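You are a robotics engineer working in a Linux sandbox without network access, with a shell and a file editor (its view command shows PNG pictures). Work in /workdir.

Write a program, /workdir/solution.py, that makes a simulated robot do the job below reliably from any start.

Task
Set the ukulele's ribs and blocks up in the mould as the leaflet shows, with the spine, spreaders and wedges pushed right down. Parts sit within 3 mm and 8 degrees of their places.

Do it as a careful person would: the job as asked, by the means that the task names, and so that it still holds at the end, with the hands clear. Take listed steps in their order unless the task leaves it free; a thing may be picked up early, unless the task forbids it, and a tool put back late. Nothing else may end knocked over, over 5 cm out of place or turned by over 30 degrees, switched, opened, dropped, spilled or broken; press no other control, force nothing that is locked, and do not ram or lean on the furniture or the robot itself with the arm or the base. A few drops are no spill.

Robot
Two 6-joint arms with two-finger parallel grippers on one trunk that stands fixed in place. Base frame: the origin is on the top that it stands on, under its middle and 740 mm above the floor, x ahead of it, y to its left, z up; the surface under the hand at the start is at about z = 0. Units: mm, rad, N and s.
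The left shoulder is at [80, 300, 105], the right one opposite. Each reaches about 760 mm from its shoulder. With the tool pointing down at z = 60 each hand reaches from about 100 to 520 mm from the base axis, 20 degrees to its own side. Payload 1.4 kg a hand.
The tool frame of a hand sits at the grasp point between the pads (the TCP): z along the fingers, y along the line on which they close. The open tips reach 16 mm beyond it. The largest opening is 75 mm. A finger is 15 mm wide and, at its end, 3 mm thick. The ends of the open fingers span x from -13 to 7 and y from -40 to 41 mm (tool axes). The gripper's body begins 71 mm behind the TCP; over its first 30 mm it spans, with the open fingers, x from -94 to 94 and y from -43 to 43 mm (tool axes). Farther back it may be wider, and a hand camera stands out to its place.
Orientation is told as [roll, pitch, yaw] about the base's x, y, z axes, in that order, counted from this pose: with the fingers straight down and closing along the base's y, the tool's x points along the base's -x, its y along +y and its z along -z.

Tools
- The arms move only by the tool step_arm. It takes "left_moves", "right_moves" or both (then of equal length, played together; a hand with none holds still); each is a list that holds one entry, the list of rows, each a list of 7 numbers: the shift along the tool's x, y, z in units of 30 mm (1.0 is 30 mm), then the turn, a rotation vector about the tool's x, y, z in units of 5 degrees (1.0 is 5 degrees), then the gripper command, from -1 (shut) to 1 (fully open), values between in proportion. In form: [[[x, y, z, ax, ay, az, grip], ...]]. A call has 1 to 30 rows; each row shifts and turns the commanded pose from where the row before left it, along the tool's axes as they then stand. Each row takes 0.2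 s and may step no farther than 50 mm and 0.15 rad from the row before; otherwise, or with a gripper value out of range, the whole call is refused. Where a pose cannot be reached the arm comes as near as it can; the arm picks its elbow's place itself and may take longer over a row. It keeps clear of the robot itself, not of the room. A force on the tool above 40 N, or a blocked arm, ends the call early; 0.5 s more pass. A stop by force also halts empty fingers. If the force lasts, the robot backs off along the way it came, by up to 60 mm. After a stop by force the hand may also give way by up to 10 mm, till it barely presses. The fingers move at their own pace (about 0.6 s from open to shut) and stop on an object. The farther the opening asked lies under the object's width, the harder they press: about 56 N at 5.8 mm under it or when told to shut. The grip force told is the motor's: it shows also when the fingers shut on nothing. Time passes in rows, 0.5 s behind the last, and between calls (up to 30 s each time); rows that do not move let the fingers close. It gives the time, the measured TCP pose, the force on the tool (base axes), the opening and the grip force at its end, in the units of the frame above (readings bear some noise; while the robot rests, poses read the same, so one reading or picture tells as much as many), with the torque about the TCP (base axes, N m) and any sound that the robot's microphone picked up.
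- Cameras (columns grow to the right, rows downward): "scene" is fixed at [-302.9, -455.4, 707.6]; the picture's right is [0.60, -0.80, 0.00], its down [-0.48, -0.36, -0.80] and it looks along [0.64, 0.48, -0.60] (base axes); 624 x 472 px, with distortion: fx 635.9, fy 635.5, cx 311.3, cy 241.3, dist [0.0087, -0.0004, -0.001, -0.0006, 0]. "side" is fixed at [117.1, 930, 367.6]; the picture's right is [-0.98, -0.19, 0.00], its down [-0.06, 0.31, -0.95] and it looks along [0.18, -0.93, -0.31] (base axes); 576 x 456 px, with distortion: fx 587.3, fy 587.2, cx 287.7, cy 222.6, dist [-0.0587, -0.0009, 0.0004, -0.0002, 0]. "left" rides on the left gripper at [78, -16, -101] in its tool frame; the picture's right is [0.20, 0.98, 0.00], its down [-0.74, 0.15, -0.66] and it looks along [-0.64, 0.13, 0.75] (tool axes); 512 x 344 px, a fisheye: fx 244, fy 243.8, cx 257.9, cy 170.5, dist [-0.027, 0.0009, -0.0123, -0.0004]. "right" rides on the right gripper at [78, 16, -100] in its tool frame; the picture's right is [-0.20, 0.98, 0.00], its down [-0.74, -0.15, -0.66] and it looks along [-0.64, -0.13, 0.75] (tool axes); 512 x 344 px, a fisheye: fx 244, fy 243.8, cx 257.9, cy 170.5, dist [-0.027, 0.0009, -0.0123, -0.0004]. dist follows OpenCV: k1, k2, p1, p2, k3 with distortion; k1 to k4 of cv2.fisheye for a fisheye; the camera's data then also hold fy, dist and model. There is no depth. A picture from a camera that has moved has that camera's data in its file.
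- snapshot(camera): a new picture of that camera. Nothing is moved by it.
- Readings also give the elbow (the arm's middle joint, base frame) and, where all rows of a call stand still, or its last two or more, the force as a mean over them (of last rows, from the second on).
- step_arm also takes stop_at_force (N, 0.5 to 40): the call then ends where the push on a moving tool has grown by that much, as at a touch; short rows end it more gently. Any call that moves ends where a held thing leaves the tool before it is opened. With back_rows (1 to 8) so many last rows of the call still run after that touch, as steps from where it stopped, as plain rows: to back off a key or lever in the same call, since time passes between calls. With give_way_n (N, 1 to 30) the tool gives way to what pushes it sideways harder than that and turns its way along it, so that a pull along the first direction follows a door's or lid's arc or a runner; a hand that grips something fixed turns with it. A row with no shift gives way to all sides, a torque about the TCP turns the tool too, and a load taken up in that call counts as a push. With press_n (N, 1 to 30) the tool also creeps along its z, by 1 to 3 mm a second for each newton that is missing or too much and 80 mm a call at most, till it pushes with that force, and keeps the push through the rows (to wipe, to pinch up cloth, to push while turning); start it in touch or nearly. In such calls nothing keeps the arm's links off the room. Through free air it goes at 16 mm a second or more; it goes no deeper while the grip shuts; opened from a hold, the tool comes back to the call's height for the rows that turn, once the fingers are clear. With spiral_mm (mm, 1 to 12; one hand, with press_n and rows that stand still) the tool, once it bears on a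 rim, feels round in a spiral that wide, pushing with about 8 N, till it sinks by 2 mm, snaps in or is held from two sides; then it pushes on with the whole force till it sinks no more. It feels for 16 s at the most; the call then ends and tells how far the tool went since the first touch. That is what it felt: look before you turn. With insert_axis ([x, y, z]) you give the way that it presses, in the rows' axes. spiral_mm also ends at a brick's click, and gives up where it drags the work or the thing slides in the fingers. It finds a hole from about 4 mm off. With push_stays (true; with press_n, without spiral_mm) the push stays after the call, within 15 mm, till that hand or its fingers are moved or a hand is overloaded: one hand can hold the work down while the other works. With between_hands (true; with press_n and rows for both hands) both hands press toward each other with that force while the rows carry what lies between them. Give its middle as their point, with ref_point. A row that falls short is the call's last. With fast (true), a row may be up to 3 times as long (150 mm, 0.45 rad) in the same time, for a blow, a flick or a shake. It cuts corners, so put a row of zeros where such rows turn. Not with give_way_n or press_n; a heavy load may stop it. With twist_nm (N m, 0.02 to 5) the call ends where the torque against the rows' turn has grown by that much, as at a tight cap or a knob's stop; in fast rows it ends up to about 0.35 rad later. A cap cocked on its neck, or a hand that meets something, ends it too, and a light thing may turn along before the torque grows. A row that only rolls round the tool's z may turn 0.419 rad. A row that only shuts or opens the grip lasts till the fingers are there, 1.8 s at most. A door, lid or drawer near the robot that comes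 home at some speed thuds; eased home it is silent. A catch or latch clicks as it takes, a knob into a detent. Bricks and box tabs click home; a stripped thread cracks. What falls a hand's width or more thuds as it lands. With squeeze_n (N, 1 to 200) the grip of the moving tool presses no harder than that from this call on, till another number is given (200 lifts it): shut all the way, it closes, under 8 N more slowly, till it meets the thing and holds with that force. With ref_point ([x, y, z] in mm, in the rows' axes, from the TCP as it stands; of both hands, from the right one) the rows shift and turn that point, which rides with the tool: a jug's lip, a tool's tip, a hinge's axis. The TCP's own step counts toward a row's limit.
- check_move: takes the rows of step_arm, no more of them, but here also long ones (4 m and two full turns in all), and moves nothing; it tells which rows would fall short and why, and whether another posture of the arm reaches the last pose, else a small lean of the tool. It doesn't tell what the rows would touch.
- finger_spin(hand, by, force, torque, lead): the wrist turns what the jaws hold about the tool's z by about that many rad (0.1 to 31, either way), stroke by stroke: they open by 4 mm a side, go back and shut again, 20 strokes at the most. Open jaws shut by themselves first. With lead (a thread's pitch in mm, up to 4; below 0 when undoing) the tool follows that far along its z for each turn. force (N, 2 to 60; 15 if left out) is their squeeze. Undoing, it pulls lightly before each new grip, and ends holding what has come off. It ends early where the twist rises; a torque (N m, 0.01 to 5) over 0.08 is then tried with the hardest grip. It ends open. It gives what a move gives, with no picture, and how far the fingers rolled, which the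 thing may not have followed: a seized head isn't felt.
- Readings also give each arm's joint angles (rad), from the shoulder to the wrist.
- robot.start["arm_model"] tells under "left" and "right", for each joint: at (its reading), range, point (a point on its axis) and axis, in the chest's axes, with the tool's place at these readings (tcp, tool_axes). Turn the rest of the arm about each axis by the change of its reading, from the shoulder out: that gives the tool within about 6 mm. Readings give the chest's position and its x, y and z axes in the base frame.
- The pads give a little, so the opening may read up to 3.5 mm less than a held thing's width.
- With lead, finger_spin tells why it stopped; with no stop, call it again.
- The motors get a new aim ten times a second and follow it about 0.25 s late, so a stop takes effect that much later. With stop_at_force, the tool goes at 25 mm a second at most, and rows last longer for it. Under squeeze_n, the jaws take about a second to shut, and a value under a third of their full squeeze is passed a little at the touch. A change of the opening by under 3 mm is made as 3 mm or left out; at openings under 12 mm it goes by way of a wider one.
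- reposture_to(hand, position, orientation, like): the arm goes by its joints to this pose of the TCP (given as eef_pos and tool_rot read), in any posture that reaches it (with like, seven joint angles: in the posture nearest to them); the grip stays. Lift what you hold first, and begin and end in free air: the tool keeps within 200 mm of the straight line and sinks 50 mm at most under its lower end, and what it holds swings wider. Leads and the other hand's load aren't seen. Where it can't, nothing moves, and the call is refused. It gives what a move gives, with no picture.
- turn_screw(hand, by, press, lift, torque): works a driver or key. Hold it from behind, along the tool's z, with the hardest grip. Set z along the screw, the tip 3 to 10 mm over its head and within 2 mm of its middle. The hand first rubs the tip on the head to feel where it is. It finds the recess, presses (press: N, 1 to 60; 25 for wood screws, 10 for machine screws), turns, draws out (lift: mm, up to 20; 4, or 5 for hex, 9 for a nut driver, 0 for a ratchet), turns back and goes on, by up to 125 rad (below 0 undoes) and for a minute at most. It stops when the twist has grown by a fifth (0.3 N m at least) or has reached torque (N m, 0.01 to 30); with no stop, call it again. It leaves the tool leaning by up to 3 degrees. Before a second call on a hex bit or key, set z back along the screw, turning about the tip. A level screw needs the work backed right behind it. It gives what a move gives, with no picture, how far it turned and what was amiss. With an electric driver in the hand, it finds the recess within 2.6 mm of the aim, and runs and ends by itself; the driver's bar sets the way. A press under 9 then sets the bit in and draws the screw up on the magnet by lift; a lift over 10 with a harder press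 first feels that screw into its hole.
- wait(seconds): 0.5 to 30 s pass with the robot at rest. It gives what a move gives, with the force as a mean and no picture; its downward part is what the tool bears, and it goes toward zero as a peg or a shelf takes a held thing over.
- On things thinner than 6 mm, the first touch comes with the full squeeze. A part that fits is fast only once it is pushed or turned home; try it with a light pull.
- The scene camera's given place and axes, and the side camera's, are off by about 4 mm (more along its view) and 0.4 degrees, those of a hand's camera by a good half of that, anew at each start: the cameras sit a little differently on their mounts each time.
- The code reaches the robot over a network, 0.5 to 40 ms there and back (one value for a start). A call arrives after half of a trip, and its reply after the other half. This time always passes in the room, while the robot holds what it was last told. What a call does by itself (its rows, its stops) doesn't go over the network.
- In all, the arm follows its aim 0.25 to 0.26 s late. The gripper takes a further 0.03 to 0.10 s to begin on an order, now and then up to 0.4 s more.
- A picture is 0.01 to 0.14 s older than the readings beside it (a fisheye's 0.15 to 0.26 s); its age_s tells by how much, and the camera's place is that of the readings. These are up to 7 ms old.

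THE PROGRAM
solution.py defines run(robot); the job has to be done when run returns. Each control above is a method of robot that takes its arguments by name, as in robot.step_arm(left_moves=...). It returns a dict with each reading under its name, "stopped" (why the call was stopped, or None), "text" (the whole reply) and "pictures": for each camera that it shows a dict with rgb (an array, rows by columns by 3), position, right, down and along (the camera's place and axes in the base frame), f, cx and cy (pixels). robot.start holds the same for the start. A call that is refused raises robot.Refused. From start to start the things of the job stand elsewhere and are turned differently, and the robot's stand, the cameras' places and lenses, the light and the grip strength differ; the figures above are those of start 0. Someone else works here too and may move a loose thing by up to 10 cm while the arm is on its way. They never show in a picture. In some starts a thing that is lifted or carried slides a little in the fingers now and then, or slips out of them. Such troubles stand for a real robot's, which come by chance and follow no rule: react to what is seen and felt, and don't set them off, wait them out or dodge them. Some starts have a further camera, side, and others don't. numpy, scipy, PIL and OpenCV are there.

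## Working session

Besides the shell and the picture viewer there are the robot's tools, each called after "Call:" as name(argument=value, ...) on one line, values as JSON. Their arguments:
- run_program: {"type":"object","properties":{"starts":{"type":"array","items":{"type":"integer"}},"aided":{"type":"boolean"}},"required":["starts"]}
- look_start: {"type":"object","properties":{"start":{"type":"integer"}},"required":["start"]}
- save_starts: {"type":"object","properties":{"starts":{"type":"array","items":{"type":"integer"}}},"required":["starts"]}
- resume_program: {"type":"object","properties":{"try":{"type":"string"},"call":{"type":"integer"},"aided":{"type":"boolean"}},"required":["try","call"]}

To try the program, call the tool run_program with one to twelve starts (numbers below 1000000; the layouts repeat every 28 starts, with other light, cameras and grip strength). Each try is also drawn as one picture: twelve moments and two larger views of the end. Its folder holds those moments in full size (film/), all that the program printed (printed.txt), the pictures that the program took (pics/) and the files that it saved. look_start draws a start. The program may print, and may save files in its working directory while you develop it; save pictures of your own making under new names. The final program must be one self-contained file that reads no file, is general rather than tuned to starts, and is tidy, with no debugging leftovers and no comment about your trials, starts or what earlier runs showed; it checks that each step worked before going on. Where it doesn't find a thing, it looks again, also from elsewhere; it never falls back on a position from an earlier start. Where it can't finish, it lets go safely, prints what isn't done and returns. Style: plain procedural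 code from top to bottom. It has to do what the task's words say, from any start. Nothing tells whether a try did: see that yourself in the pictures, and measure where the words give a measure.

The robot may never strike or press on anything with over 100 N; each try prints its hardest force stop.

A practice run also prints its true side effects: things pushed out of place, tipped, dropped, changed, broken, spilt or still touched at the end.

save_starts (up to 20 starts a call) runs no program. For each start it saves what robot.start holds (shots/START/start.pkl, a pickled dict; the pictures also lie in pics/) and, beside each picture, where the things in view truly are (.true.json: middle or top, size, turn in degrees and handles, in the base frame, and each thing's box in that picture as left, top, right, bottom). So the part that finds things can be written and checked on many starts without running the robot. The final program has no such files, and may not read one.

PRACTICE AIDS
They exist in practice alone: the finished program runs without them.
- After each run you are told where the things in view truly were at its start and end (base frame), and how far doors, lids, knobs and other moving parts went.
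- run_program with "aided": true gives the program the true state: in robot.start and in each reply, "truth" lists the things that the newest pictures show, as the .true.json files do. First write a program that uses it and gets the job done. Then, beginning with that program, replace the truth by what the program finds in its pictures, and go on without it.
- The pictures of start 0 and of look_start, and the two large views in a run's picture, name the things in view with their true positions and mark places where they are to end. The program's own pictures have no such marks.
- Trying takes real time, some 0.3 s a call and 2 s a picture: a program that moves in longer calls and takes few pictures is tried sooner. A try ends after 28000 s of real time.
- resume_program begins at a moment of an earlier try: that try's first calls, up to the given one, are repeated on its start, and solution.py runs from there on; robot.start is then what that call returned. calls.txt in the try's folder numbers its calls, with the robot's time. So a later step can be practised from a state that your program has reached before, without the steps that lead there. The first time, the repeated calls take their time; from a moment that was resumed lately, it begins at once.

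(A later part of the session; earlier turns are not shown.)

```bash
cd /workdir; ls src; cat src/70_planning.py
```

```text
00_head.py
10_geometry.py
20_shapes.py
30_vision.py
40_arm.py
50_motion.py
60_looking.py
65_finding.py
70_planning.py
75_handling.py
80_seating.py
90_job.py
# ---------------------------------------------------------------------------------------------
# Choosing a hand and a grip
# ---------------------------------------------------------------------------------------------

STANDOFF = 45.0
TILTS = np.radians([0, *np.outer([8, 16, 24, 28, 32, 36, 40, 44], [1, -1]).ravel()])
LEAST_ROOM = 2.0
PAD = 7.0
AWKWARD = 6.0
PUT_DOWN_SIDE = 305.0
HANDOVER_HEIGHTS = (100.0, 170.0)

# Where one hand can hold a part and leave room for the other: how far from the part's middle
# along its length, and to which end the back of the hand points.
SPARE_ENDS = {"block": [(-26, 1)], "wedge": [(-23, 1)], "spine": [(46, 1), (-77, -1)],
              "spreader": [(38, 1), (-38, -1)]}


def handles(part):
    """Where the part can be taken: a frame on its top with y across it, the width there, the
    depths to which the fingertips may reach, and a cost."""
    length, thickness, height = np.ptp(part.shape.points, axis=0)
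    if part.kind == "rib":
        line = rib_line(np.sign(part.goal[Y, 3]), RIB_THICKNESS / 2)
        for k in range(30, 45):
            heading = np.arctan2(*(line[k + 1] - line[k - 1])[::-1])
            yield (shift(*line[k], height) @ spin(Z, heading), RIB_THICKNESS, (14, 12),
                   0.15 * abs(k - 38))
    elif part.kind in ("block", "wedge"):
        across_mould = part.kind == "block"
        for turned, width, span in ((True, length, thickness), (False, thickness, length)):
            for x in (0, -3, 3, *[4 - span / 2, span / 2 - 4] * bool(span > 20)):
                yield (shift(z=height) @ spin(Z, turned * np.pi / 2) @ shift(x), width,
                       (34, 28, 22, 16, 11), 3 * (turned != across_mould) + 0.1 * abs(x))
    else:
        for x in (0, -12, 12, -23, 23, -30, 30) if part.kind == "spreader" else (-4, -12, -20, -30):
            yield shift(x, 0, height), thickness, (26, 22, 18, 14, 11), 0.04 * abs(x)


def fallen_handles(part, pose, for_handover):
    """The handles of a part that lies like this, each with x to the back of the hand."""
    size, up = np.ptp(part.shape.points, axis=0), np.round(pose[Z, :3])
    lengthwise, height = np.eye(3)[size.argmax()], np.abs(up) @ size
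    anywhere = itertools.product(np.linspace(-1, 1, 5) * (size.max() / 2 - 8), (1, -1))
    for off, way in SPARE_ENDS[part.kind] if for_handover else anywhere:
        across = np.cross(up, way * lengthwise)
        place = [0, 0, size[Z] / 2] + up * height / 2 + off * lengthwise
        yield (frame(np.column_stack([way * lengthwise, across, up]), place),
               np.abs(across) @ size, (height - 3, height - 5), 0.01 * abs(off))


def grips(part, source, target):
    """The tool's poses in the part's frame for a carry between such poses, with their widths
    and costs. They keep the part off the hand's body and camera."""
    if fallen(source):
        places = fallen_handles(part, source, not fallen(target))
    else:
        places = ((top @ turn, *rest) for top, *rest in handles(part)
                  for turn in (np.eye(4), HALF_TURN))
    options = [(top @ DOWN @ shift(z=depth - PAD) @ spin(Y, tilt) @ shift(z=PAD - FINGERTIP),
                width, cost + 4 * tilt ** 2 + 25 / depth)
               for top, width, depths, cost in places for tilt in TILTS for depth in depths]
    holds, widths, costs = (np.array(column) for column in zip(*options))
    in_hand = apply(inverse(holds), part.shape.points[::4])
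    free = np.all([(in_hand @ planes[:, :3].T + planes[:, 3]).max(-1).min(-1) > LEAST_ROOM
                   for _, planes in hand_hulls(0)[-2:]], 0)
    return holds[free], widths[free], costs[free]


def backed_off(tools, distance, sidling=False):
    """The tool poses drawn straight up. Close to its own foot an arm cannot do that, and has to
    sidle: it draws a tilted tool mostly sideways, and turns it upright on the way."""
    if not sidling:
        return shift(z=distance) @ tools
    away = unit(-tools[..., :3, Z] * [1, 1, 0]) * 0.8 + [0, 0, 0.45]
    righting = -0.0045 * np.sign(tools[..., Z, X])
    return frame(np.eye(3), distance * away) @ tools @ spin(Y, distance * righting)


def way_in(tool, distance, sidling=False):
    """Poses on the tool's way to this pose from a distance."""
    return np.array([backed_off(tool, d, sidling) for d in (distance, distance / 2, 14, 6, 0)])


def awkwardness(arm, tools, distance, sidling=False):
    """A cost for working at these tool poses and backing off; infinite if out of reach."""
    joints = joints_for(arm, np.stack([tools, backed_off(tools, distance, sidling)]))
    room = joint_room(arm, joints).min(0)
    stretch = np.nan_to_num(joints[..., 2]).min(0)
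    from_body = body_room(arm, joints).min(0)
    cost = (10 * np.maximum(0, 0.15 - room) + 3 * np.maximum(0, 0.8 - stretch)
            + 0.08 * np.maximum(0, LIKELY_FREE - from_body))
    return np.where((room > 0.03) & (from_body > -10), cost, np.inf)


def taking_costs(job, arm, part, source, holds):
    """The awkwardness of taking the part at source by each hold, and whether to sidle."""
    tools, lift = source @ holds, rise_to_clear(job, part, source)
    straight, sidling = awkwardness(arm, tools, lift), awkwardness(arm, tools, lift, True) + 2
    sidling[(np.abs(tools[..., Z, X]) < 0.2) | (lift > STANDOFF) | (part.kind == "wedge")] = np.inf
    return np.minimum(straight, sidling), sidling < straight


def room_along(points, tools, opening):
    """The hand's least clearance at these poses."""
    return min(clearance(points, tool, opening, enough=8.0) for tool in tools)


def tightness(room):
    return np.inf if room < LEAST_ROOM else 0.06 * max(0, 6 - room) ** 2


def rise_to_clear(job, part, pose):
    """How far the part has to be above this pose to be clear of the mould and all in it."""
    edges = apply(pose, part.shape.points)
    around = np.vstack([apply(thing.pose, thing.shape.skin) for thing in assembly(job)])
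    near = cKDTree(edges[:, :2]).query(around[:, :2], distance_upper_bound=15)[0] < 15
    return max(STANDOFF, around[near, Z].max(initial=0) + 10 - edges[:, Z].min())


def plan_carry(job, part, source, errands):
    """The cheapest way for one hand to take the part at source and bring it to a target.
    An errand is a hand with a target."""
    holds, widths, costs = grips(part, source, errands[0][1])
    lift, rise = (rise_to_clear(job, part, pose) for pose in (source, errands[0][1]))
    held_out = is_held(job, part) and source is part.pose
    options = []
    for arm, target in errands:
        if held_out and arm.held is part:
            continue
        taking, sidling = taking_costs(job, arm, part, source, holds)
        total = costs + taking + awkwardness(arm, target @ holds, rise)
        options += [SimpleNamespace(arm=arm, hold=holds[k], width=widths[k], cost=total[k],
                                    sidling=sidling[k], source=source, target=target)
                    for k in np.flatnonzero(np.isfinite(total))]
    scenes = {arm.name: [obstacles(job, arm, [part], parked) for parked in (not held_out, True)]
              for arm in job.arms}
    best, least = None, np.inf
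    for plan in sorted(options, key=lambda plan: plan.cost):
        if plan.cost >= least:
            break
        (now, then), load = scenes[plan.arm.name], (part.shape, inverse(plan.hold))
        taking = way_in(source @ plan.hold, lift, plan.sidling)
        placing = way_in(plan.target @ plan.hold, rise)
        plan.cost += tightness(min(room_along(then, placing, plan.width + gap) for gap in (8, 0)))
        if plan.cost >= least or plan.sidling and clearance(now, taking[0], plan.width, load) < 6:
            continue
        plan.cost, plan.opening = min(
            (plan.cost + tightness(room_along(now, taking, plan.width + gap)) + 0.05 * (20 - gap),
             plan.width + gap) for gap in (20, 14, 9))
        for tools in [taking] if held_out else [taking, placing]:
            plan.cost += crampedness(job, plan.arm, tools) if plan.cost < least else 0.0
        if plan.cost < least:
            best, least = plan, plan.cost
    return best


def goal_poses(part):
    return [part.goal, part.goal @ HALF_TURN][:1 + part.reversible]


def free_spots(job, part, pose):
    """Poses in which the part could stand, or lie as at this pose, well clear of all else."""
    x, y, yaw = job.chance.uniform([-280, -290, -np.pi], [130, 290, np.pi], (3000, 3)).T
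    posture = shift(*-pose[:2, 3]) @ pose if fallen(pose) else np.eye(4)
    spots = (shift(x, y) @ spin(Z, yaw) @ posture)[x > job.arms[0].base[X, 3] + 130]
    points = np.vstack([obstacles(job, arm, [part], other_parked=True) for arm in job.arms])
    standing = cKDTree(points[points[:, Z] < ABOVE_PARTS, :2])
    outlines = apply(spots, part.shape.points[::12])[..., :2]
    clear = standing.query(outlines, distance_upper_bound=25)[0].min(1) > 25
    return spots[clear & (np.abs(outlines[..., Y]).max(1) < PUT_DOWN_SIDE)][:250]


def resting_place(job, arm):
    """A free spot at which the hand can set down what it holds."""
    spots, hold = free_spots(job, arm.held, arm.held.plan.source), inverse(arm.in_hand)
    costs = awkwardness(arm, spots @ hold, STANDOFF)
    points = obstacles(job, arm)
    for spot in spots[np.argsort(costs)[:np.isfinite(costs).sum()]]:
        tools = way_in(spot @ hold, STANDOFF)
        if room_along(points, tools, arm.opening + 9) > 6 and crampedness(job, arm, tools) == 0:
            return spot
    raise Setback("there is no free place to put it down")


def tightness_at(points, tools):
    return np.array([tightness(room_along(points, [tool], 26)) for tool in tools])


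def receiving_costs(job, arm, part, spots, other_hand):
    """For each spot, a rough cost of taking the part there from the other hand, whose points are
    given in the part's frame, and bringing it to its goal, by a stopover if need be."""
    holds, _, costs = (column[::3] for column in grips(part, part.goal, part.goal))
    points = obstacles(job, arm, [part], other_parked=True)
    onward = [awkwardness(arm, goal @ holds, 70.0) + tightness_at(points, goal @ holds)
              for goal in goal_poses(part)]
    costs = costs + tightness_at(other_hand, holds) + np.minimum(np.min(onward, 0), 2 * AWKWARD)
    return (costs + awkwardness(arm, spots[:, None] @ holds, STANDOFF)).min(1)


def handovers(job, part):
    """Errands in which one hand holds a fallen part upright in the air for the other."""
    spots = free_spots(job, part, part.goal)
    spots = shift(z=job.chance.uniform(*HANDOVER_HEIGHTS, len(spots))) @ spots
    holds, widths, costs = grips(part, part.pose, part.goal)
    hand = by_height(hand_points(holds[0], widths[0]))
    totals = [(costs + awkwardness(arm, spots[:, None] @ holds, STANDOFF)).min(1)
              + receiving_costs(job, other_arm(job, arm), part, spots, hand) for arm in job.arms]
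    return [(arm, spots[k]) for arm, total in zip(job.arms, totals)
            for k in np.argsort(total)[:4] if total[k] < np.min(totals) + 3]


def stopovers(job, part, errands):
    """Free spots, the likeliest to suit both a first and a second carry first."""
    spots = free_spots(job, part, part.pose)
    holds, _, costs = (column[::4] for column in grips(part, part.pose, part.pose))
    first, second = np.full((2, len(spots)), np.inf)
    for arm in job.arms:
        there = costs + awkwardness(arm, spots[:, None] @ holds, STANDOFF)
        if arm.held is None:
            taking = taking_costs(job, arm, part, part.pose, holds)[0]
            first = np.minimum(first, (there + taking).min(1))
        for goal in (target for hand, target in errands if hand is arm):
            second = np.minimum(second, (there + awkwardness(arm, goal @ holds, 70.0)).min(1))
    return spots[np.argsort(first + second)]


def relays(job, part, errands):
    """Plans for carrying the part to a stopover, each with the cost of the carry on from there."""
    for spot in stopovers(job, part, errands)[:12]:
        second = plan_carry(job, part, spot, errands)
        first = second and plan_carry(job, part, part.pose, [(arm, spot) for arm in job.arms])
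        if first:
            first.cost += second.cost + 1
            yield first


def plan_move(job, part):
    """Plan the part's next carry: to its goal, or to the other hand if it has fallen over, or,
    where no one grip suits both ends of the way, to a place on the table."""
    lying = fallen(part.pose)
    errands = handovers(job, part) if lying else list(itertools.product(job.arms, goal_poses(part)))
    if not errands:
        raise Setback("there is no place where the hands can meet")
    direct = plan_carry(job, part, part.pose, errands)
    plans = [direct] if direct else []
    if (lying or part.kind != "wedge") and not (direct and direct.cost < AWKWARD):
        plans += itertools.islice(relays(job, part, errands), 3)
    if not plans:
        raise Setback("no hand can take it and reach its place")
    return min(plans, key=lambda plan: plan.cost)
```

```bash
cd /workdir; cat src/75_handling.py; cat src/90_job.py
```

```text
# ---------------------------------------------------------------------------------------------
# Taking, carrying and letting go
# ---------------------------------------------------------------------------------------------

FRESH_GRIP = np.array([2.0, 0.4, 0.8, 0.006, 0.005, 0.04])
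FIRM_GRIP = np.array([0.3, 0.2, 0.3, 0.002, 0.002, 0.003])
SLIPPED_GRIP = np.array([4.0, 0.4, 5.0, 0.008, 0.08, 0.02])
JUST_LET_GO = np.array([2.0, 2.0, 2.0, 0.02, 0.02, 0.02])
PAD_GIVE = 0.9


def set_fingers(job, arm, opening):
    arm.grip = grip_value(opening)
    send(job, arm, [present_command(arm)] * 3)


def back_off(job, arm, distance, sidling=False):
    glide(job, arm, backed_off(where_is(arm), distance, sidling), 6.0)


def stand_back(job, arm):
    """Take this hand away from what the other one holds."""
    arm.held = None
    set_fingers(job, arm, arm.opening + 14)
    glide(job, arm, where_is(arm) @ shift(z=-STANDOFF), 6.0)
    park(job, arm)


def approach(job, part, plan):
    """Bring the open fingers round the part, looking on the way."""
    def aim(distance):
        return backed_off(part.pose @ plan.hold, distance, plan.sidling)

    arm = plan.arm
    take_turn(job, arm)
    arm.grip = grip_value(plan.opening)
    above = joints_for(arm, aim(rise_to_clear(job, part, part.pose)))
    for joints in (raised(arm, above), above):
        if np.abs(joints - arm.joints).max() > 0.05:
            travel(job, arm, joints)
            check_places(job, look(job, arm))
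    glide(job, arm, aim(STANDOFF - 15))
    found = sight(job, look(job, arm), part)
    if found.quality < 0.3:
        lose(part)
        raise Setback("it is not under the hand")
    part.pose = found.pose
    if room_along(obstacles(job, arm, [part]), way_in(aim(0), 20, plan.sidling), plan.opening) < 0:
        raise Setback("there is no room for the fingers")
    glide(job, arm, aim(STANDOFF - 22), 4.0)
    for tolerance in (4, 7):
        glide(job, arm, aim(0), 4.0)
        if norm((where_is(arm) - aim(0))[:3, 3]) < tolerance:
            return
    raise Setback("the fingers did not get round it")


def take(job, part, plan):
    """Grip the part, measure how it lies in the hand while it still rests, and lift it."""
    arm = plan.arm
    approach(job, part, plan)
    set_fingers(job, arm, 0.0)
    too_wide = arm.opening + PAD_GIVE - plan.width
    if not -1.3 < too_wide < (1.0 if part.kind == "wedge" else 2.0):
        crosswise = part.kind == "wedge" and min(WEDGE) - 3 < arm.opening < max(WEDGE)
        set_fingers(job, arm, plan.opening)
        if crosswise:
            part.pose = part.pose @ spin(Z, np.pi / 2)
        else:
            lose(part)
        raise Setback("the fingers did not close on it as they should")
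    off = untwist(inverse(part.pose @ plan.hold) @ where_is(arm)) * [1, 0, 1, 0, 1, 0]
    arm.held, arm.in_hand = part, inverse(plan.hold @ twist(off))
    view = look(job, arm, touching=True)
    found = fit_widely(view, part.shape, part.pose, FRESH_GRIP, view.tool, blockers(job, part))
    part.pose, part.plan, arm.in_hand = found.pose, plan, inverse(view.tool) @ found.pose
    if other_arm(job, arm).held is part:
        stand_back(job, other_arm(job, arm))
    back_off(job, arm, rise_to_clear(job, part, part.pose), plan.sidling)
    watch(job, arm)


def watch(job, arm, touching=False):
    """Look where the held part is, and notice if it has slid in the fingers."""
    part, view = arm.held, look(job, arm, touching)
    if arm.opening < 0.4:
        raise Setback("it has slipped out of the fingers")
    hiding = blockers(job, part)
    firm = fit([view], part.shape, part.pose, FIRM_GRIP, view.tool, hiding, (1.0, 0.8))
    slid = fit_widely(view, part.shape, part.pose, SLIPPED_GRIP, view.tool, hiding, 0.45)
    if slid.count > 30 and slid.quality > max(firm.quality + 0.1, 0.4):
        part.pose, arm.in_hand = slid.pose, inverse(view.tool) @ slid.pose


def hand_over(job, part):
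    """Hold the part upright in the air, and take it from above with the other hand."""
    arm = part.plan.arm
    travel(job, arm, joints_for(arm, part.plan.target @ inverse(arm.in_hand)))
    watch(job, arm)
    take(job, part, plan_move(job, part))


def bring_to(job, arm, pose):
    """Move the held part straight to a pose."""
    glide(job, arm, pose @ inverse(arm.in_hand), 4.0)


def displacement(pose, goal, point):
    """The shift and turn, in the mould's axes, of the point of a part that goal puts at point."""
    return untwist(shift(*-point) @ pose @ inverse(goal) @ shift(*point))


def steer(job, arm, pose, point, tolerance):
    """Bring the held part to a pose, until the camera shows this point of it in its place."""
    for _ in range(4):
        bring_to(job, arm, pose)
        watch(job, arm)
        off = displacement(arm.held.pose, pose, point)
        if np.abs(off[:2]).max() < tolerance and abs(off[Z]) < 3:
            break


def push(job, arm, start, end, force, point):
    """Lead the held part from one pose to another while it pushes at a point with a force."""
    poses = np.vstack([[start] * 3, between(start, end, 3.0)])
    path = joints_for(arm, poses @ inverse(arm.trim @ arm.in_hand))
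    follow(job, arm, path, deflection(arm, path[-1], force, point))
    arm.held.pose = where_is(arm) @ arm.in_hand


def carry_over(job, arm, target):
    part = arm.held
    hover = shift(z=rise_to_clear(job, part, target)) @ target
    travel(job, arm, joints_for(arm, hover @ inverse(arm.in_hand)))
    watch(job, arm)


def let_go(job, arm):
    """Open the fingers and draw them up; give the part's pose as it then shows."""
    part, arm.held = arm.held, None
    set_fingers(job, arm, arm.opening + 9)
    back_off(job, arm, STANDOFF)
    return fit_widely(look(job, arm), part.shape, part.pose, JUST_LET_GO, part.pose,
                      blockers(job, part))


def put_down(job, arm, spot):
    """Set the held part down on the table."""
    part = arm.held
    carry_over(job, arm, spot)
    steer(job, arm, shift(z=8) @ spot, spot[:3, 3], 3.0)
    push(job, arm, shift(z=8) @ spot, shift(z=-1) @ spot, (0, 0, -2), spot[:3, 3])
    part.pose = resting_like(part.pose, spot)
    found = let_go(job, arm)
    part.pose = resting_like(found.pose, spot)
    if found.quality < 0.3:
        lose(part)
# ---------------------------------------------------------------------------------------------
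# The job
# ---------------------------------------------------------------------------------------------

ATTEMPTS = 8


def empty_hands(job):
    for arm in job.arms:
        if arm.held is not None:
            put_down(job, arm, resting_place(job, arm))


def advance(job, part):
    """Take the part, unless a hand has it already, and bring it to its place or a stopover."""
    if not is_held(job, part):
        empty_hands(job)
        if part.pose is None:
            find_again(job, part)
        take(job, part, plan_move(job, part))
    if fallen(part.plan.source) and not fallen(part.plan.target):
        hand_over(job, part)
    arm, target = part.plan.arm, part.plan.target
    if over_mould(target[:3, 3]):
        carry_over(job, arm, target)
        seat(job, arm, target)
        check_seated(job, arm, part, target, let_go(job, arm))
    else:
        put_down(job, arm, target)


def recover(job):
    """Get the hands clear after a setback. What they hold is put down to be gripped anew, except
    an upright wedge, which hardly stands by itself."""
    arm, other = sorted(job.arms, key=lambda arm: (arm.held is None, arm.parked))
    part = arm.held
    if part is not None:
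        part.pose = where_is(arm) @ arm.in_hand
        slipped = arm.opening < 0.4 or "left the tool" in str(job.reply["stopped"])
        if not other.parked:
            stand_back(job, other)
        if slipped:
            arm.held = None
            lose(part)
    if arm.held is not None:
        back_off(job, arm, max(rise_to_clear(job, part, part.pose) - STANDOFF / 2, 10))
        if part.kind != "wedge" or fallen(part.plan.source):
            empty_hands(job)
    elif where_is(arm)[Z, 3] < ABOVE_PARTS + FINGERTIP:
        back_off(job, arm, 30)


def assemble(job):
    """Set the parts up in their order, going back to any that turns out to have left its place."""
    while loose := [part for part in job.parts if not part.seated]:
        part = loose[0]
        if part.attempts == ATTEMPTS:
            raise Setback(f"the {part.name} could not be set in its place")
        part.attempts += 1
        try:
            advance(job, part)
            if len(loose) == 1 and part.seated:
                check_assembly(job)
        except Setback as setback:
            print(f"Trouble while setting the {part.name}: {setback}.")
            for remedy in (recover, check_assembly):
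                with contextlib.suppress(Setback):
                    remedy(job)


def withdraw(job):
    """Set down whatever is still held, and park both hands."""
    with contextlib.suppress(Setback):
        empty_hands(job)
    for arm in job.arms:
        with contextlib.suppress(Setback):
            park(job, arm)


def run(robot):
    job = new_job(robot)
    try:
        set_out(job)
        find_missing(job, survey(job, 5))
        assemble(job)
    except Setback as setback:
        print(f"Stopping: {setback}.")
    withdraw(job)
    undone = [part.name for part in job.parts if not part.seated]
    print("Not done: " + ", ".join(undone) if undone else "All parts are in their places.")
```

```bash
cd /workdir; cat src/80_seating.py; cat src/40_arm.py
```

```text
# ---------------------------------------------------------------------------------------------
# Seating a part
#
# The fits are closer than the arm can aim. So a part meets a narrow opening leaning and a little
# aside, dips its lowest corner in, is pushed sideways against the walls, and is then set upright.
# ---------------------------------------------------------------------------------------------

RIB_TOP = MOULD_FLOOR + RIB_HEIGHT
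SPINE_TOP = GROOVE_FLOOR + SPINE[Z]
PLACE_TOLERANCE = np.array([2.9, 2.9, 2.3, 0.1, 0.1, 0.1])
DISTURBED = np.array([6.0, 6.0, 5.0, 0.04, 0.04, 0.04])
SECOND_TRIES = 1.2 * np.array([(0, 0), (0, 1), (0, -1), (1, 1), (-1, -1), (0, 0)])
PRESS = 12.0


def new_gate(rim, corner, aside=(0, 0), lean=(0, 0), pushes=(), tolerance=1.0, feeler=None,
             depth=2.0, bearing=0.7):
    """A rim that the part's corner has to pass by some depth: how far aside and with what roll
    and pitch it comes, the forces (each with its point) that it is then pushed with while it
    bears down, and one that keeps it against a wall on the way down."""
    return SimpleNamespace(rise=rim - corner[Z], corner=np.array(corner), aside=np.array(aside),
                           lean=np.radians(lean), pushes=pushes, tolerance=tolerance,
                           feeler=feeler, depth=depth, bearing=bearing)


def gates(job, part):
    """The rims that the part meets on its way down, from the top."""
    x, y, z = middle = part.goal[:3, 3]
    length, thickness, _ = np.ptp(part.shape.points, axis=0)
    side, out = np.sign(y), np.sign(x)
    if part.kind == "rib":
        tail, waist = (-length / 2, 0, z), (0, 30 * side, MOULD_TOP)
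        if len(assembly(job)) == 1:
            return [new_gate(MOULD_TOP, tail, (1.5, -3 * side), (0, -2), [((-2, 0), waist)])]
        return [new_gate(RIB_TOP, tail, (2.2, 4 * side), (4 * side, -2), tolerance=1.5),
                new_gate(MOULD_TOP, tail, (2.2, 2.2 * side), (4 * side, -2),
                         [((-2, 0), tail), ((-2, -2 * side), waist)])]
    if part.kind == "block":
        corner = (x - out * thickness / 2, -length / 2, z)
        return [new_gate(RIB_TOP, corner, (-5 * out, 2), (3, -6 * out), tolerance=2.5),
                new_gate(MOULD_FLOOR, corner, (-0.5 * out, 2.5), (3, -6 * out),
                         [((-2.5 * out, -2.5), corner)], 1.3, (1.2 * out, 0, -1.5))]
    if part.kind == "spine":
        edge = -thickness / 2
        return [new_gate(MOULD_FLOOR, (x - length / 2, edge, z), (2.5, 2.5), (9, -0.5),
                         [((0, -2), (-40, edge, z)), ((-3, -3), (0, edge, z))], 1.2, bearing=1.5)]
    if part.kind == "spreader":
        bar = z + SPREADER_NOTCH[1]
        end, edge = (x, -length / 2, bar), (x - thickness / 2, 0, bar)
        return [new_gate(RIB_TOP, middle, tolerance=1.2, depth=4.0),
                new_gate(RIB_TOP, end, (0, 1.0), (np.degrees(7 / length), 0), [((0, -2), end)], 2.0,
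                         (0, 1.2, -0.5)),
                new_gate(SPINE_TOP, edge, (1.8, 0), (0, -7), [((-2, 0), edge)], 1.3)]
    corner = (x, -thickness / 2, z)
    return [new_gate(GROOVE_FLOOR + BLOCK_HEIGHT, middle, (-4 * out, 0), tolerance=2.5),
            new_gate(SPINE_TOP, corner, (0.5 * out, 2), (6, -3 * out), tolerance=1.5,
                     feeler=(1.2 * out, 0, -0.5)),
            new_gate(MOULD_FLOOR, corner, (0, 2.2), (11, 0), [((0, -3), corner)], 1.5)]


def leaning(goal, gate, aside, rise):
    turn = spin(X, gate.lean[0]) @ spin(Y, gate.lean[1])
    return shift(*aside, rise) @ shift(*gate.corner) @ turn @ shift(*-gate.corner) @ goal


def pass_gate(job, arm, goal, gate, aside, vigour):
    """Try once to take the held part past a rim; say whether it went."""
    def corner_rise():
        watch(job, arm, touching=True)
        return displacement(arm.held.pose, goal, gate.corner)[Z]

    low = max(gate.rise - gate.depth - 4, 0.0)
    above, below = (leaning(goal, gate, aside, rise) for rise in (gate.rise + 3.5, low))
    steer(job, arm, above, gate.corner + [*aside, gate.rise], gate.tolerance)
    if gate.feeler:
        push(job, arm, above, below, gate.feeler, gate.corner)
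    else:
        bring_to(job, arm, below)
    rise = corner_rise()
    if not gate.pushes:
        return rise < gate.rise - gate.depth
    if rise > gate.rise - 0.5:
        push(job, arm, below, below, (0, 0, -2), gate.corner)
        rise = corner_rise()
    eased, dipped = (leaning(goal, gate, (0, 0), z) for z in (max(rise - 1, low), low))
    for force, point in gate.pushes:
        sideways = vigour * np.array(force)
        push(job, arm, eased, eased, (*sideways, -gate.bearing), point)
    push(job, arm, eased, dipped, (*sideways, -1.5), point)
    push(job, arm, dipped, shift(z=low) @ goal, (*0.7 * sideways, -3), point)
    rise = corner_rise()
    off = displacement(arm.held.pose, goal, goal[:3, 3])
    return (rise < gate.rise - gate.depth and off[Z] < max(low - 2.5, 3)
            and np.abs(off[:2][sideways != 0]).max() < 5)


def in_place(pose, goal, allowance=1.0):
    return (np.abs(displacement(pose, goal, goal[:3, 3])) < allowance * PLACE_TOLERANCE).all()


def seat(job, arm, goal):
    """Take the held part down past each rim, and press it home."""
    part, middle = arm.held, goal[:3, 3]
    for gate in gates(job, part):
        for count, offset in enumerate(SECOND_TRIES):
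            if pass_gate(job, arm, goal, gate, gate.aside + offset, 1 + count / 4):
                break
            rise = displacement(part.pose, goal, gate.corner)[Z]
            back_off(job, arm, max(gate.rise + 7 - rise, 4))
        else:
            raise Setback("it does not go into its place")
    push(job, arm, shift(z=part.pose[Z, 3] - middle[Z]) @ goal, goal, (0, 0, -3), middle)
    outward = 5 * np.sign(middle[Y])
    for press in (PRESS, 2 * PRESS):
        push(job, arm, goal, goal, (0, outward, -press / (1 + abs(outward) / 2)), middle)
        push(job, arm, goal, goal, (0, 0, -1), middle)
        watch(job, arm, touching=True)
        if in_place(part.pose, goal):
            return
    if not in_place(shift(z=-4) @ part.pose, goal):
        raise Setback("it does not go right down")


def check_seated(job, arm, part, goal, found):
    """Confirm, from other places if need be, that the part stands where it was set. The more
    views it takes, the harder it is to measure, and the more is allowed for that."""
    views, hiding = [], blockers(job, part)
    while not (found.quality > 0.38 and in_place(found.pose, goal, 1 + 0.13 * len(views))):
        if len(views) == 3:
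            part.pose, part.seated = found.pose, False
            if found.quality < 0.42:
                lose(part)
            raise Setback(f"the {part.name} is not in its place")
        views.append(look_at(job, arm, apply(goal, part.shape.points[::10]), earlier=views))
        astray = fit_widely(views[-1], part.shape, goal, DISTURBED, goal, hiding)
        fits = [fit(views, part.shape, pose, JUST_LET_GO, blockers=hiding)
                for pose in (goal, found.pose, astray.pose)]
        found = max(fits, key=lambda each: each.quality + 0.08 * in_place(each.pose, goal))
    part.pose, part.seated = upright(found.pose, goal[Z, 3]), True


def over_mould(place):
    return place is not None and (np.abs(place[:2]) < MOULD_HALF).all()


def check_assembly(job):
    """Look whether all that was set or let go in the mould is in its place."""
    arm = min(job.arms, key=lambda arm: arm.parked)
    parts = [part for part in job.parts if part is not arm.held
             and over_mould(part.last_place if part.pose is None else part.pose[:3, 3])]
    if parts:
        view = look_at(job, arm, np.vstack([apply(p.goal, p.shape.points[::25]) for p in parts]))
        for part in parts:
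            found = fit_widely(view, part.shape, part.goal, DISTURBED, part.goal,
                               blockers(job, part))
            check_seated(job, arm, part, part.goal, found)
# ---------------------------------------------------------------------------------------------
# The arms: kinematics, and what the pictures teach about their errors
# ---------------------------------------------------------------------------------------------

SHOULDER = (20.0, 105.0)
UPPER_ARM = 264.0
FOREARM = (-60.0, 245.0)
WRIST = 74.0
WRIST_TO_TOOL = (44.0, 0.0, 166.3)
DOWN = np.diag([-1.0, 1.0, -1.0, 1.0])
READY = np.array([0.0, 0.1, 1.6, 1.2, 0.0, 0.0])
STIFFNESS = np.array([75, 70, 75, 9, 9.5, 9.5]) * 1000
AXES = (Z, Y, Y, Y, X, Z)
HAND_BALLS = np.array([[96, 0, -106, 9], [-49, 0, -110, 50], [-12, 30, -45, 30],
                       [-12, -30, -45, 30]])
SURELY_FREE, LIKELY_FREE = 45.0, 32.0
FRICTION = np.array([8, 20, 16, 18, 18, 14]) / 1000

# The errors of an arm, six numbers a row: where its base stands, then for each joint its
# offset, gain, backlash and sag, and last how the tool sits on the wrist.
ERROR_MEAN = np.zeros((6, 6))
ERROR_MEAN[2:5] = np.array([[-4, -2, -3, -4, -7, -3], [4, 1.5, 1.2, 3.5, 4.5, 12],
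                            [0, 3, 8, 5, 4, 0]]) / 1000
ERROR_SPREAD = np.array([
    [12, 12, 1.5, 0.002, 0.002, 0.03],
    [0.04] * 6,
    [0.006] * 6,
    [0.001, 0.001, 0.001, 0.0015, 0.0015, 0.004],
    [0, 0.007, 0.007, 0.007, 0.007, 0],
    [1, 1, 1, 0.005, 0.005, 0.005]])
ARM_NOISE = np.array([0.8, 0.8, 0.8, 0.004, 0.004, 0.008])


def links(arm, joints):
    """The frames of the six joints and of the tool in the base frame, as the motors tell."""
    joints = np.moveaxis(joints, -1, 0)
    steps = [shift(*arm.foot) @ spin(Z, joints[0]),
             shift(SHOULDER[0], 0, SHOULDER[1]) @ spin(Y, joints[1]),
             shift(z=UPPER_ARM) @ spin(Y, joints[2]),
             shift(FOREARM[0], 0, FOREARM[1]) @ spin(Y, joints[3]),
             shift(z=WRIST) @ spin(X, joints[4]),
             spin(Z, joints[5]),
             shift(*WRIST_TO_TOOL)]
    return list(itertools.accumulate(steps, np.matmul))


def solve_joints(arm, pose):
    """The joint angles for a tool pose in the base frame; NaN where it is too far."""
    wrist = (pose @ inverse(shift(*WRIST_TO_TOOL)))[..., :3, 3] - arm.foot
    swing = np.arctan2(wrist[..., Y], wrist[..., X])
    upright = spin(Z, -swing) @ pose
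    pitch = np.arctan2(upright[..., X, Z], upright[..., Z, Z]) % (2 * np.pi)
    bend = -np.arcsin(np.clip(upright[..., Y, Z], -1, 1))
    rolled = spin(X, -bend) @ spin(Y, -pitch) @ upright
    roll = np.arctan2(rolled[..., Y, X], rolled[..., X, X])
    out = np.hypot(wrist[..., X], wrist[..., Y]) - SHOULDER[0] - WRIST * np.sin(pitch)
    up = wrist[..., Z] - SHOULDER[1] - WRIST * np.cos(pitch)
    forearm = np.hypot(*FOREARM)
    cosine = (out ** 2 + up ** 2 - UPPER_ARM ** 2 - forearm ** 2) / (2 * UPPER_ARM * forearm)
    fold = np.arccos(np.where(np.abs(cosine) <= 1, cosine, np.nan))
    lift = np.arctan2(out, up) - np.arctan2(forearm * np.sin(fold), UPPER_ARM + forearm * cosine)
    elbow = fold - np.arctan2(*FOREARM)
    return np.stack([swing, lift, elbow, pitch - lift - elbow, bend, roll], -1)


def joint_room(arm, joints):
    """How far the nearest joint is from its limit; below zero where out of reach."""
    room = np.minimum(joints - arm.limits[:, 0], arm.limits[:, 1] - joints).min(-1)
    return np.nan_to_num(room, nan=-1.0)


def body_room(arm, joints):
    """Roughly how much nearer the robot lets the hand come to its upper arm, foot and trunk."""
    frames = links(arm, joints)
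    balls = apply(frames[-1], HAND_BALLS[:, :3])
    rooms = []
    for pose, length, radius in ((frames[1] @ shift(-24), UPPER_ARM, 55), (frames[0], 95, 67),
                                 (np.eye(4), 90, 60), (np.eye(4), 600, 30)):
        near = (balls - pose[..., None, :3, 3]) @ pose[..., :3, :3]
        near[..., Z] -= np.clip(near[..., Z], 0, length)
        rooms.append((norm(near, axis=-1) - HAND_BALLS[:, 3]).min(-1) - radius)
    return np.nan_to_num(np.min(rooms, 0), nan=-np.inf)


def gravity_load(arm, joints):
    """The lever of the hand's weight about each joint, in units of 300 mm."""
    frames = links(arm, joints)
    hand = frames[-1] @ shift(-WRIST_TO_TOOL[X], 0, -100)
    return np.stack([np.cross(hand[..., :3, 3] - joint[..., :3, 3], joint[..., :3, axis])[..., Z]
                     for joint, axis in zip(frames, AXES)], -1) / 300


def friction_gain(arm, joints):
    """The shoulder's friction grows with its load."""
    gain = np.ones(np.shape(joints))
    gain[..., 1] = np.maximum(0.4, gravity_load(arm, joints)[..., 1])
    return gain


def joint_errors(arm, joints, slack, errors):
    return (errors[1] + errors[2] * (joints - READY) - errors[3] * slack
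            + errors[4] * gravity_load(arm, joints))


def tool_pose(arm, joints, slack=0.0, errors=None):
    """Where the tool truly is at these readings, in the mould's frame."""
    errors = arm.errors if errors is None else errors
    true_joints = joints + joint_errors(arm, joints, slack, errors)
    return arm.base @ twist(errors[0]) @ links(arm, true_joints)[-1] @ twist(errors[5])


def joints_for(arm, pose):
    """The readings at which the tool truly has this pose."""
    errors = arm.errors
    in_base = inverse(arm.base @ twist(errors[0])) @ pose @ inverse(twist(errors[5]))
    true_joints = solve_joints(arm, in_base)
    return true_joints - joint_errors(arm, true_joints - errors[1], 0.0, errors)


def deflection(arm, joints, force, point):
    """By how much the commands must lead the soft joints to exert a force at a point."""
    frames = arm.base @ np.array(links(arm, joints)[:6])
    moments = np.cross(point - frames[:, :3, 3], force)
    return (moments * frames[np.arange(6), :3, AXES]).sum(1) / STIFFNESS


def calibrate(arm):
    """Fit the arm's errors to all poses that its camera has measured."""
    joints, slack, seen, weights = (np.array(column) for column in zip(*arm.sightings))

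    def misfit(scaled):
        errors = ERROR_MEAN + ERROR_SPREAD * scaled.reshape(6, 6)
        off = untwist(inverse(seen) @ tool_pose(arm, joints, slack, errors))
        return (weights @ off[..., None])[..., 0]

    scaled = ((arm.errors - ERROR_MEAN) / (ERROR_SPREAD + 1e-12)).ravel()
    for _ in range(3 if len(joints) < 10 else 1):
        residual = misfit(scaled)
        slope = np.stack([(misfit(scaled + 0.01 * step) - residual) / 0.01
                          for step in np.eye(36)], -1)
        trust = 1 / np.sqrt(1 + (residual ** 2).sum(1) / (30 if len(joints) >= 6 else np.inf))
        slope = (slope * trust[:, None, None]).reshape(-1, 36)
        residual = (residual * trust[:, None]).ravel()
        normal = slope.T @ slope + np.eye(36)
        scaled = scaled - np.linalg.solve(normal, slope.T @ residual + scaled)
    arm.errors = ERROR_MEAN + ERROR_SPREAD * scaled.reshape(6, 6)
    arm.doubt = inverse(normal)


def tool_spread(arm, joints, slack):
    """The root of the covariance of the tool's pose, in its own axes, at these readings."""
    nudged = arm.errors + 0.01 * ERROR_SPREAD * np.eye(36).reshape(36, 6, 6)
    poses = np.array([tool_pose(arm, joints, slack, errors) for errors in nudged])
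    slope = untwist(inverse(tool_pose(arm, joints, slack)) @ poses) / 0.01
    return np.linalg.cholesky(slope.T @ arm.doubt @ slope + np.diag(ARM_NOISE ** 2))


def read_pose(reply, name):
    turn = Rotation.from_euler("xyz", reply[name + "_tool_rot"]).as_matrix()
    return frame(turn, reply[name + "_eef_pos"]) @ DOWN


def new_arm(start, name):
    model = start["arm_model"][name]
    side = 1 if name == "left" else -1
    ranges = np.array(model["range"])[[0, 1, 3, 4, 5, 6]]
    ranges[4] -= np.pi / 2
    ranges[[0, 4, 5]] *= -side
    foot = np.add(model["point"][0], start["chest position"]) * [1, 1, 0]
    arm = SimpleNamespace(
        name=name, side=side, foot=foot, limits=np.sort(ranges), base=np.eye(4),
        errors=ERROR_MEAN.copy(), doubt=np.eye(36), sightings=[], command=read_pose(start, name),
        lag=np.array([-FRICTION, FRICTION]), slack=np.zeros(6), grip=1.0,
        opening=start[name + "_opening"],
        held=None, in_hand=None, parked=False, adrift=False, trim=np.eye(4), lead=np.zeros(6))
    arm.joints = solve_joints(arm, arm.command)
    arm.mount = inverse(arm.command) @ camera_pose(start["pictures"][name])
    return arm
```

```bash
cd /workdir; cat src/60_looking.py; ls runs/054_start156 runs/054_start156/pics | tail -50; cat dev/build.py; ls dev | head -100
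```

```text
# ---------------------------------------------------------------------------------------------
# Looking with the hand cameras
# ---------------------------------------------------------------------------------------------

SAFE_HEIGHT = 120.0
WORK_AREA = np.array([[-380.0, -450.0], [300.0, 450.0]])


def blockers(job, *ignored):
    return [apply(thing.pose, thing.shape.faces) for thing in job.things
            if thing.pose is not None and not any(thing is other for other in ignored)]


def robot_faces(job):
    """The arms' feet, upper arms and forearms as boxes."""
    boxes = [box_faces((-40, -40, 0), (40, 40, 120)), box_faces((-35, -35, -25), (35, 35, 290)),
             box_faces((-80, -30, -25), (20, 30, 240))]
    return [apply(arm.base @ twist(arm.errors[0]) @ link, box)
            for arm in job.arms for link, box in zip(links(arm, arm.joints), boxes)]


def assembly(job):
    return [job.mould] + [part for part in job.parts if part.seated]


def snapshot(job, camera):
    return job.robot.snapshot(camera=camera)["pictures"][camera]


def calibrate_mount(arm, pictures):
    """Find where the camera truly sits on the hand from its pictures of the open fingers."""
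    views = [new_view(picture, arm.mount) for picture in pictures]
    found = fit(views, fingers_shape(arm.opening), np.eye(4), [2.5] * 3 + [0.002] * 3, arm.mount,
                sigmas=(9, 7, 5, *NARROWING))
    if found.quality > 0.3:
        arm.mount = inverse(found.pose) @ arm.mount
    arm.eye = views[0]
    mask_gripper(arm.eye, arm.mount, 0.0)


def anchor(job, arm, view):
    """Place the view's camera. Where it shows the mould, that fixes it and teaches the arm."""
    tool = tool_pose(arm, view.joints, view.slack) @ view.trim
    view.pose = tool @ arm.mount
    if arm.held is not None:
        arm.held.pose = tool @ arm.in_hand
    spread = (3 if view.touching else 1.5) * tool_spread(arm, view.joints, view.slack)
    marks = assembly(job)
    found = fit_widely(view, joined(marks), np.eye(4), spread, tool, blockers(job, *marks))
    view.quality, view.count = found.quality, found.count
    view.fixed = found.quality > 0.5 and found.count > (60 if len(arm.sightings) > 3 else 250)
    if view.fixed:
        tool = inverse(found.pose) @ tool
    if view.fixed and not view.touching:
        weight = np.linalg.cholesky(inverse(found.covariance + np.diag(ARM_NOISE ** 2))).T
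        arm.sightings.append((view.joints, view.slack, tool, weight))
        calibrate(arm)
    view.tool, view.pose = tool, tool @ arm.mount
    if arm.held is not None:
        arm.held.pose = tool @ arm.in_hand


def look(job, arm, touching=False):
    """Take a picture with the hand. An arm that is touching something bends, and learns nothing."""
    view = new_view(snapshot(job, arm.name), None)
    view.joints, view.slack, view.trim, view.touching = arm.joints, arm.slack, arm.trim, touching
    view.robot = robot_faces(job)
    mask_gripper(view, arm.mount, arm.opening)
    anchor(job, arm, view)
    if view.fixed and not touching:
        arm.trim = inverse(tool_pose(arm, arm.joints, arm.slack)) @ view.tool
    return view


def lookouts(arm):
    """Many postures with the hand well above the parts and looking down."""
    chance = np.random.default_rng(1)
    joints = chance.uniform([-2.9, -0.9, 0.3, 0, -0.5, -2], [2.9, 1.3, 2.7, 0, 0.5, 2], (120000, 6))
    joints[:, 3] = np.pi - chance.uniform(-0.2, 0.8, len(joints)) - joints[:, 1] - joints[:, 2]
    joints = joints[(joint_room(arm, joints) > 0.08) & (body_room(arm, joints) > SURELY_FREE)]
    height = apply(links(arm, joints)[-1], np.array([[0, 0, FINGERTIP], [100, 0, -75]]))[..., Z]
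    return joints[(height.min(1) > SAFE_HEIGHT + 15) & (height[:, 0] < 300)]


def view_worth(arm, cameras, points):
    """How well each camera pose shows each point, from 0 to 1."""
    rays = points - cameras[:, None, :3, 3]
    usable = cv2.erode(arm.eye.usable, np.ones((25, 25), np.uint8))
    shown = at_pixels(usable, to_pixels(arm.eye.lens, rays @ cameras[:, :3, :3]))
    distance = norm(rays, axis=-1)
    steep = np.clip((-rays[..., Z] / distance - 0.35) / 0.3, 0, 1)
    return shown * steep * np.minimum(1, 230 / distance) ** 1.5


def look_at(job, arm, points, weights=1.0, earlier=()):
    """Look at the points from where they show best, apart from the earlier views."""
    take_turn(job, arm)
    cameras = tool_pose(arm, arm.lookouts) @ arm.mount
    near = norm(cameras[:, None, :2, 3] - points[::4, :2], axis=-1).min(1) < 300
    joints, cameras = arm.lookouts[near][:5000], cameras[near][:5000]
    worth = (view_worth(arm, cameras, points) * weights).sum(1)
    for view in earlier:
        worth *= 1 - 0.8 * np.exp(-(norm(cameras[:, :3, 3] - view.pose[:3, 3], axis=1) / 110) ** 2)
    worth /= 1 + 0.03 * np.abs(joints - arm.joints).sum(1)
    if arm.held is None:
        arm.grip = -1.0
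    in_the_way = obstacles(job, arm)
    free = (k for k in np.argsort(-worth)[:400]
            if worth[k] > 0 and clearance(in_the_way, cameras[k] @ inverse(arm.mount), 30) >= FAR)
    for k in itertools.islice(free, 5):
        with contextlib.suppress(Setback):
            travel(job, arm, joints[k])
            return look(job, arm)
    raise Setback("there is no free place to look from")


def find_mould(view):
    """The mould's pose in the base frame, as one view shows it, and how well it fits."""
    shape, area = mould_shape(), np.array([[100.0, -450.0], [600.0, 450.0]])
    best = SimpleNamespace(quality=0.0)
    for pose in search_plan([(plan_edges([view], MOULD_TOP, area), shape.top)], area[0], 5):
        for flip in (0, np.pi):
            found = fit([view], shape, pose @ spin(Z, flip), (20, 20, 10, 0.05, 0.05, 0.1))
            best = max(best, found, key=lambda result: result.quality)
    return best


def fixed_views(job):
    """Pictures of the fixed cameras, placed by the mould."""
    views = []
    for camera in job.fixed_cameras:
        picture = snapshot(job, camera)
        view = new_view(picture, job.arms[0].base @ camera_pose(picture))
        view.robot = robot_faces(job)
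        found = fit_widely(view, job.mould.shape, np.eye(4), (6, 6, 6, 0.01, 0.01, 0.01),
                           np.eye(4))
        view.pose = inverse(found.pose) @ view.pose
        views += [view] * bool(found.quality > 0.45)
    return views


def locate_mould(job):
    """Tie both arms' frames to the mould, from the fixed cameras or else from the hands."""
    def pictures():
        for camera in job.fixed_cameras:
            yield snapshot(job, camera)
        for spot in itertools.product((260, 330), (0, 150, -150)):
            arm = job.arms[spot[Y] < 0]
            take_turn(job, arm)
            swing = np.arctan2(spot[Y] - arm.foot[Y], spot[X] - arm.foot[X])
            travel(job, arm, np.array([swing, -0.25, 1.6, 1.45, 0, 0]))
            yield snapshot(job, arm.name)

    best = SimpleNamespace(quality=0.0)
    for picture in pictures():
        found = find_mould(new_view(picture, camera_pose(picture)))
        best = max(best, found, key=lambda result: result.quality)
        if best.quality > 0.6:
            break
    if best.quality < 0.4:
        raise Setback("the mould was not found")
    for arm in job.arms:
        arm.base = inverse(upright(best.pose, 0))
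    job.mould.pose = np.eye(4)
    fence = np.meshgrid(range(60, 400, 10), [-WORK_AREA_SIDE, WORK_AREA_SIDE], range(0, 300, 10))
    job.surroundings = np.stack(fence, -1).reshape(-1, 3)


def locate_leaflet(job):
    """The leaflet stands behind the mould; its place matters only as an obstacle."""
    leaflet = job.leaflet
    leaflet.pose = shift(MOULD_HALF[X] + 20)
    for view in fixed_views(job)[:1]:
        spread = (10, 30, 0.5, 0.002, 0.005, 0.03)
        found = fit_widely(view, leaflet.shape, leaflet.pose, spread, leaflet.pose,
                           blockers(job, leaflet), good=1.0)
        if found.quality > 0.45:
            leaflet.pose = found.pose


def survey(job, count, area=WORK_AREA):
    """Look over an area with both hands; count is the number of views for each."""
    xs, ys = np.meshgrid(*(np.arange(low + 60, high - 40, 45) for low, high in area.T))
    spots = level(np.column_stack([xs.ravel(), ys.ravel()]), 40)
    spots = spots[(np.abs(spots[:, :2]) > MOULD_HALF).any(1)
                  & ((spots[:, X] < MOULD_HALF[X] + 20) | (np.abs(spots[:, Y]) > LEAFLET[0] / 2))]
    need, views = np.ones(len(spots)), []
    for arm in sorted(job.arms, key=lambda arm: arm.parked):
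        own = []
        while len(arm.sightings) < 4:
            if len(own) == 9:
                raise Setback(f"the {arm.name} hand's camera cannot make out the mould")
            own.append(look_at(job, arm, job.mould.shape.points[::20], earlier=own))
        mine, theirs = (norm(spots - apply(a.base, a.foot[None]), axis=1)
                        for a in (arm, other_arm(job, arm)))
        nearer = np.clip(0.5 + (theirs - mine) / 200, 0, 1)
        for k in range(len(own) + count):
            if k == len(own):
                own.append(look_at(job, arm, spots, need * nearer, own))
            need *= 1 - 0.7 * view_worth(arm, own[k].pose[None], spots)[0]
        for view in own:
            if not view.fixed:
                anchor(job, arm, view)
        views += own
    return views


def new_job(robot):
    start = robot.start
    job = SimpleNamespace(robot=robot, reply=start, surroundings=np.zeros((0, 3)),
                          chance=np.random.default_rng(0), verdicts={},
                          arms=[new_arm(start, name) for name in ("left", "right")])
    job.fixed_cameras = [camera for camera in ("scene", "side") if camera in start["pictures"]]
    job.mould = SimpleNamespace(name="mould", shape=mould_shape(), pose=None)
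    job.leaflet = SimpleNamespace(name="leaflet", shape=leaflet_shape(), pose=None)
    job.parts = list_parts()
    job.holders = [SimpleNamespace(name="wedge holder", kind="holder", shape=block_shape(*HOLDER),
                                   pose=None, last_place=None, seated=False) for _ in range(2)]
    job.things = [job.mould, job.leaflet, *job.parts, *job.holders]
    return job


def set_out(job):
    """Raise and park both arms, and learn where the cameras and the mould are."""
    for arm in job.arms:
        follow(job, arm, joint_line(arm, arm.joints, arm.joints - [0, 0.25, 0, 0, 0, 0], 20.0))
        follow(job, arm, joint_line(arm, arm.joints, np.append(arm.joints[0], PARKED[1:]), 24.0))
        calibrate_mount(arm, [job.robot.start["pictures"][arm.name], snapshot(job, arm.name)])
        arm.lookouts = lookouts(arm)
        park(job, arm)
    locate_mould(job)
    locate_leaflet(job)
186_left.json
186_left.png
191_left.json
191_left.png
193_left.json
193_left.png
195_left.json
195_left.png
200_left.json
200_left.png
202_left.json
202_left.png
204_left.json
204_left.png
206_left.json
206_left.png
209_left.json
209_left.png
211_left.json
211_left.png
213_left.json
213_left.png
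215_left.json
215_left.png
218_left.json
218_left.png
220_left.json
220_left.png
222_left.json
222_left.png
224_left.json
224_left.png
227_left.json
227_left.png
229_left.json
229_left.png
231_left.json
231_left.png
233_left.json
233_left.png
235_left.json
235_left.png
238_left.json
238_left.png
240_left.json
240_left.png
242_left.json
242_left.png
246_left.json
246_left.png
import sys,glob
s='\n\n'.join(open(f).read() for f in sorted(glob.glob('/workdir/src/*.py'))+['/workdir/dev/'+a+'.py' for a in sys.argv[1:]])
compile(s,'solution.py','exec');open('/workdir/solution.py','w').write(s);print(len(s.split('\n')),'lines')
import builtins,dis,types
ns={};exec(compile(s,'solution.py','exec'),ns)
def walk(c):
    for i in dis.get_instructions(c):
        if i.opname=='LOAD_GLOBAL' and i.argval not in ns and not hasattr(builtins,i.argval):print('UNDEFINED',i.argval,'in',c.co_name)
    for k in c.co_consts:
        if isinstance(k,types.CodeType):walk(k)
walk(compile(s,'solution.py','exec'))
for f in sorted(glob.glob('/workdir/src/*.py')):
    for n,l in enumerate(open(f)):
        if len(l)>101:print('LONG',f[13:],n+1)
__pycache__
ba0.py
ba2.pkl
base0.py
build.py
bundle.py
cam0.py
cand.pkl
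ed.py
edge0.py
ex10.py
ex11.py
ex12.py
ex13.py
ex14.py
ex2.py
ex3.py
ex4.py
ex5.py
ex6.py
ex7.py
ex8.py
ex9.py
exlib.py
full.py
gstat.py
kin0.py
load.py
mont.py
mould0.py
parts0.py
probe.py
reach2.pkl
reach_s.pkl
resume.txt
show.py
src_036
src_044
src_051
src_054
summ.py
t1.py
t10.py
t11.py
t12.py
t13.py
t2.py
t20.py
t21.py
t22.py
t23.py
t24.py
t25.py
t26.py
t27.py
t3.py
t30.py
t31.py
t4.py
t40.py
t41.py
t42.py
t43.py
t5.py
t50.py
t51.py
t52.py
t53.py
t54.py
t55.py
t6.py
t60.py
t61.py
t62.py
t63.py
t7.py
t8.py
t9.py
tail.py
```

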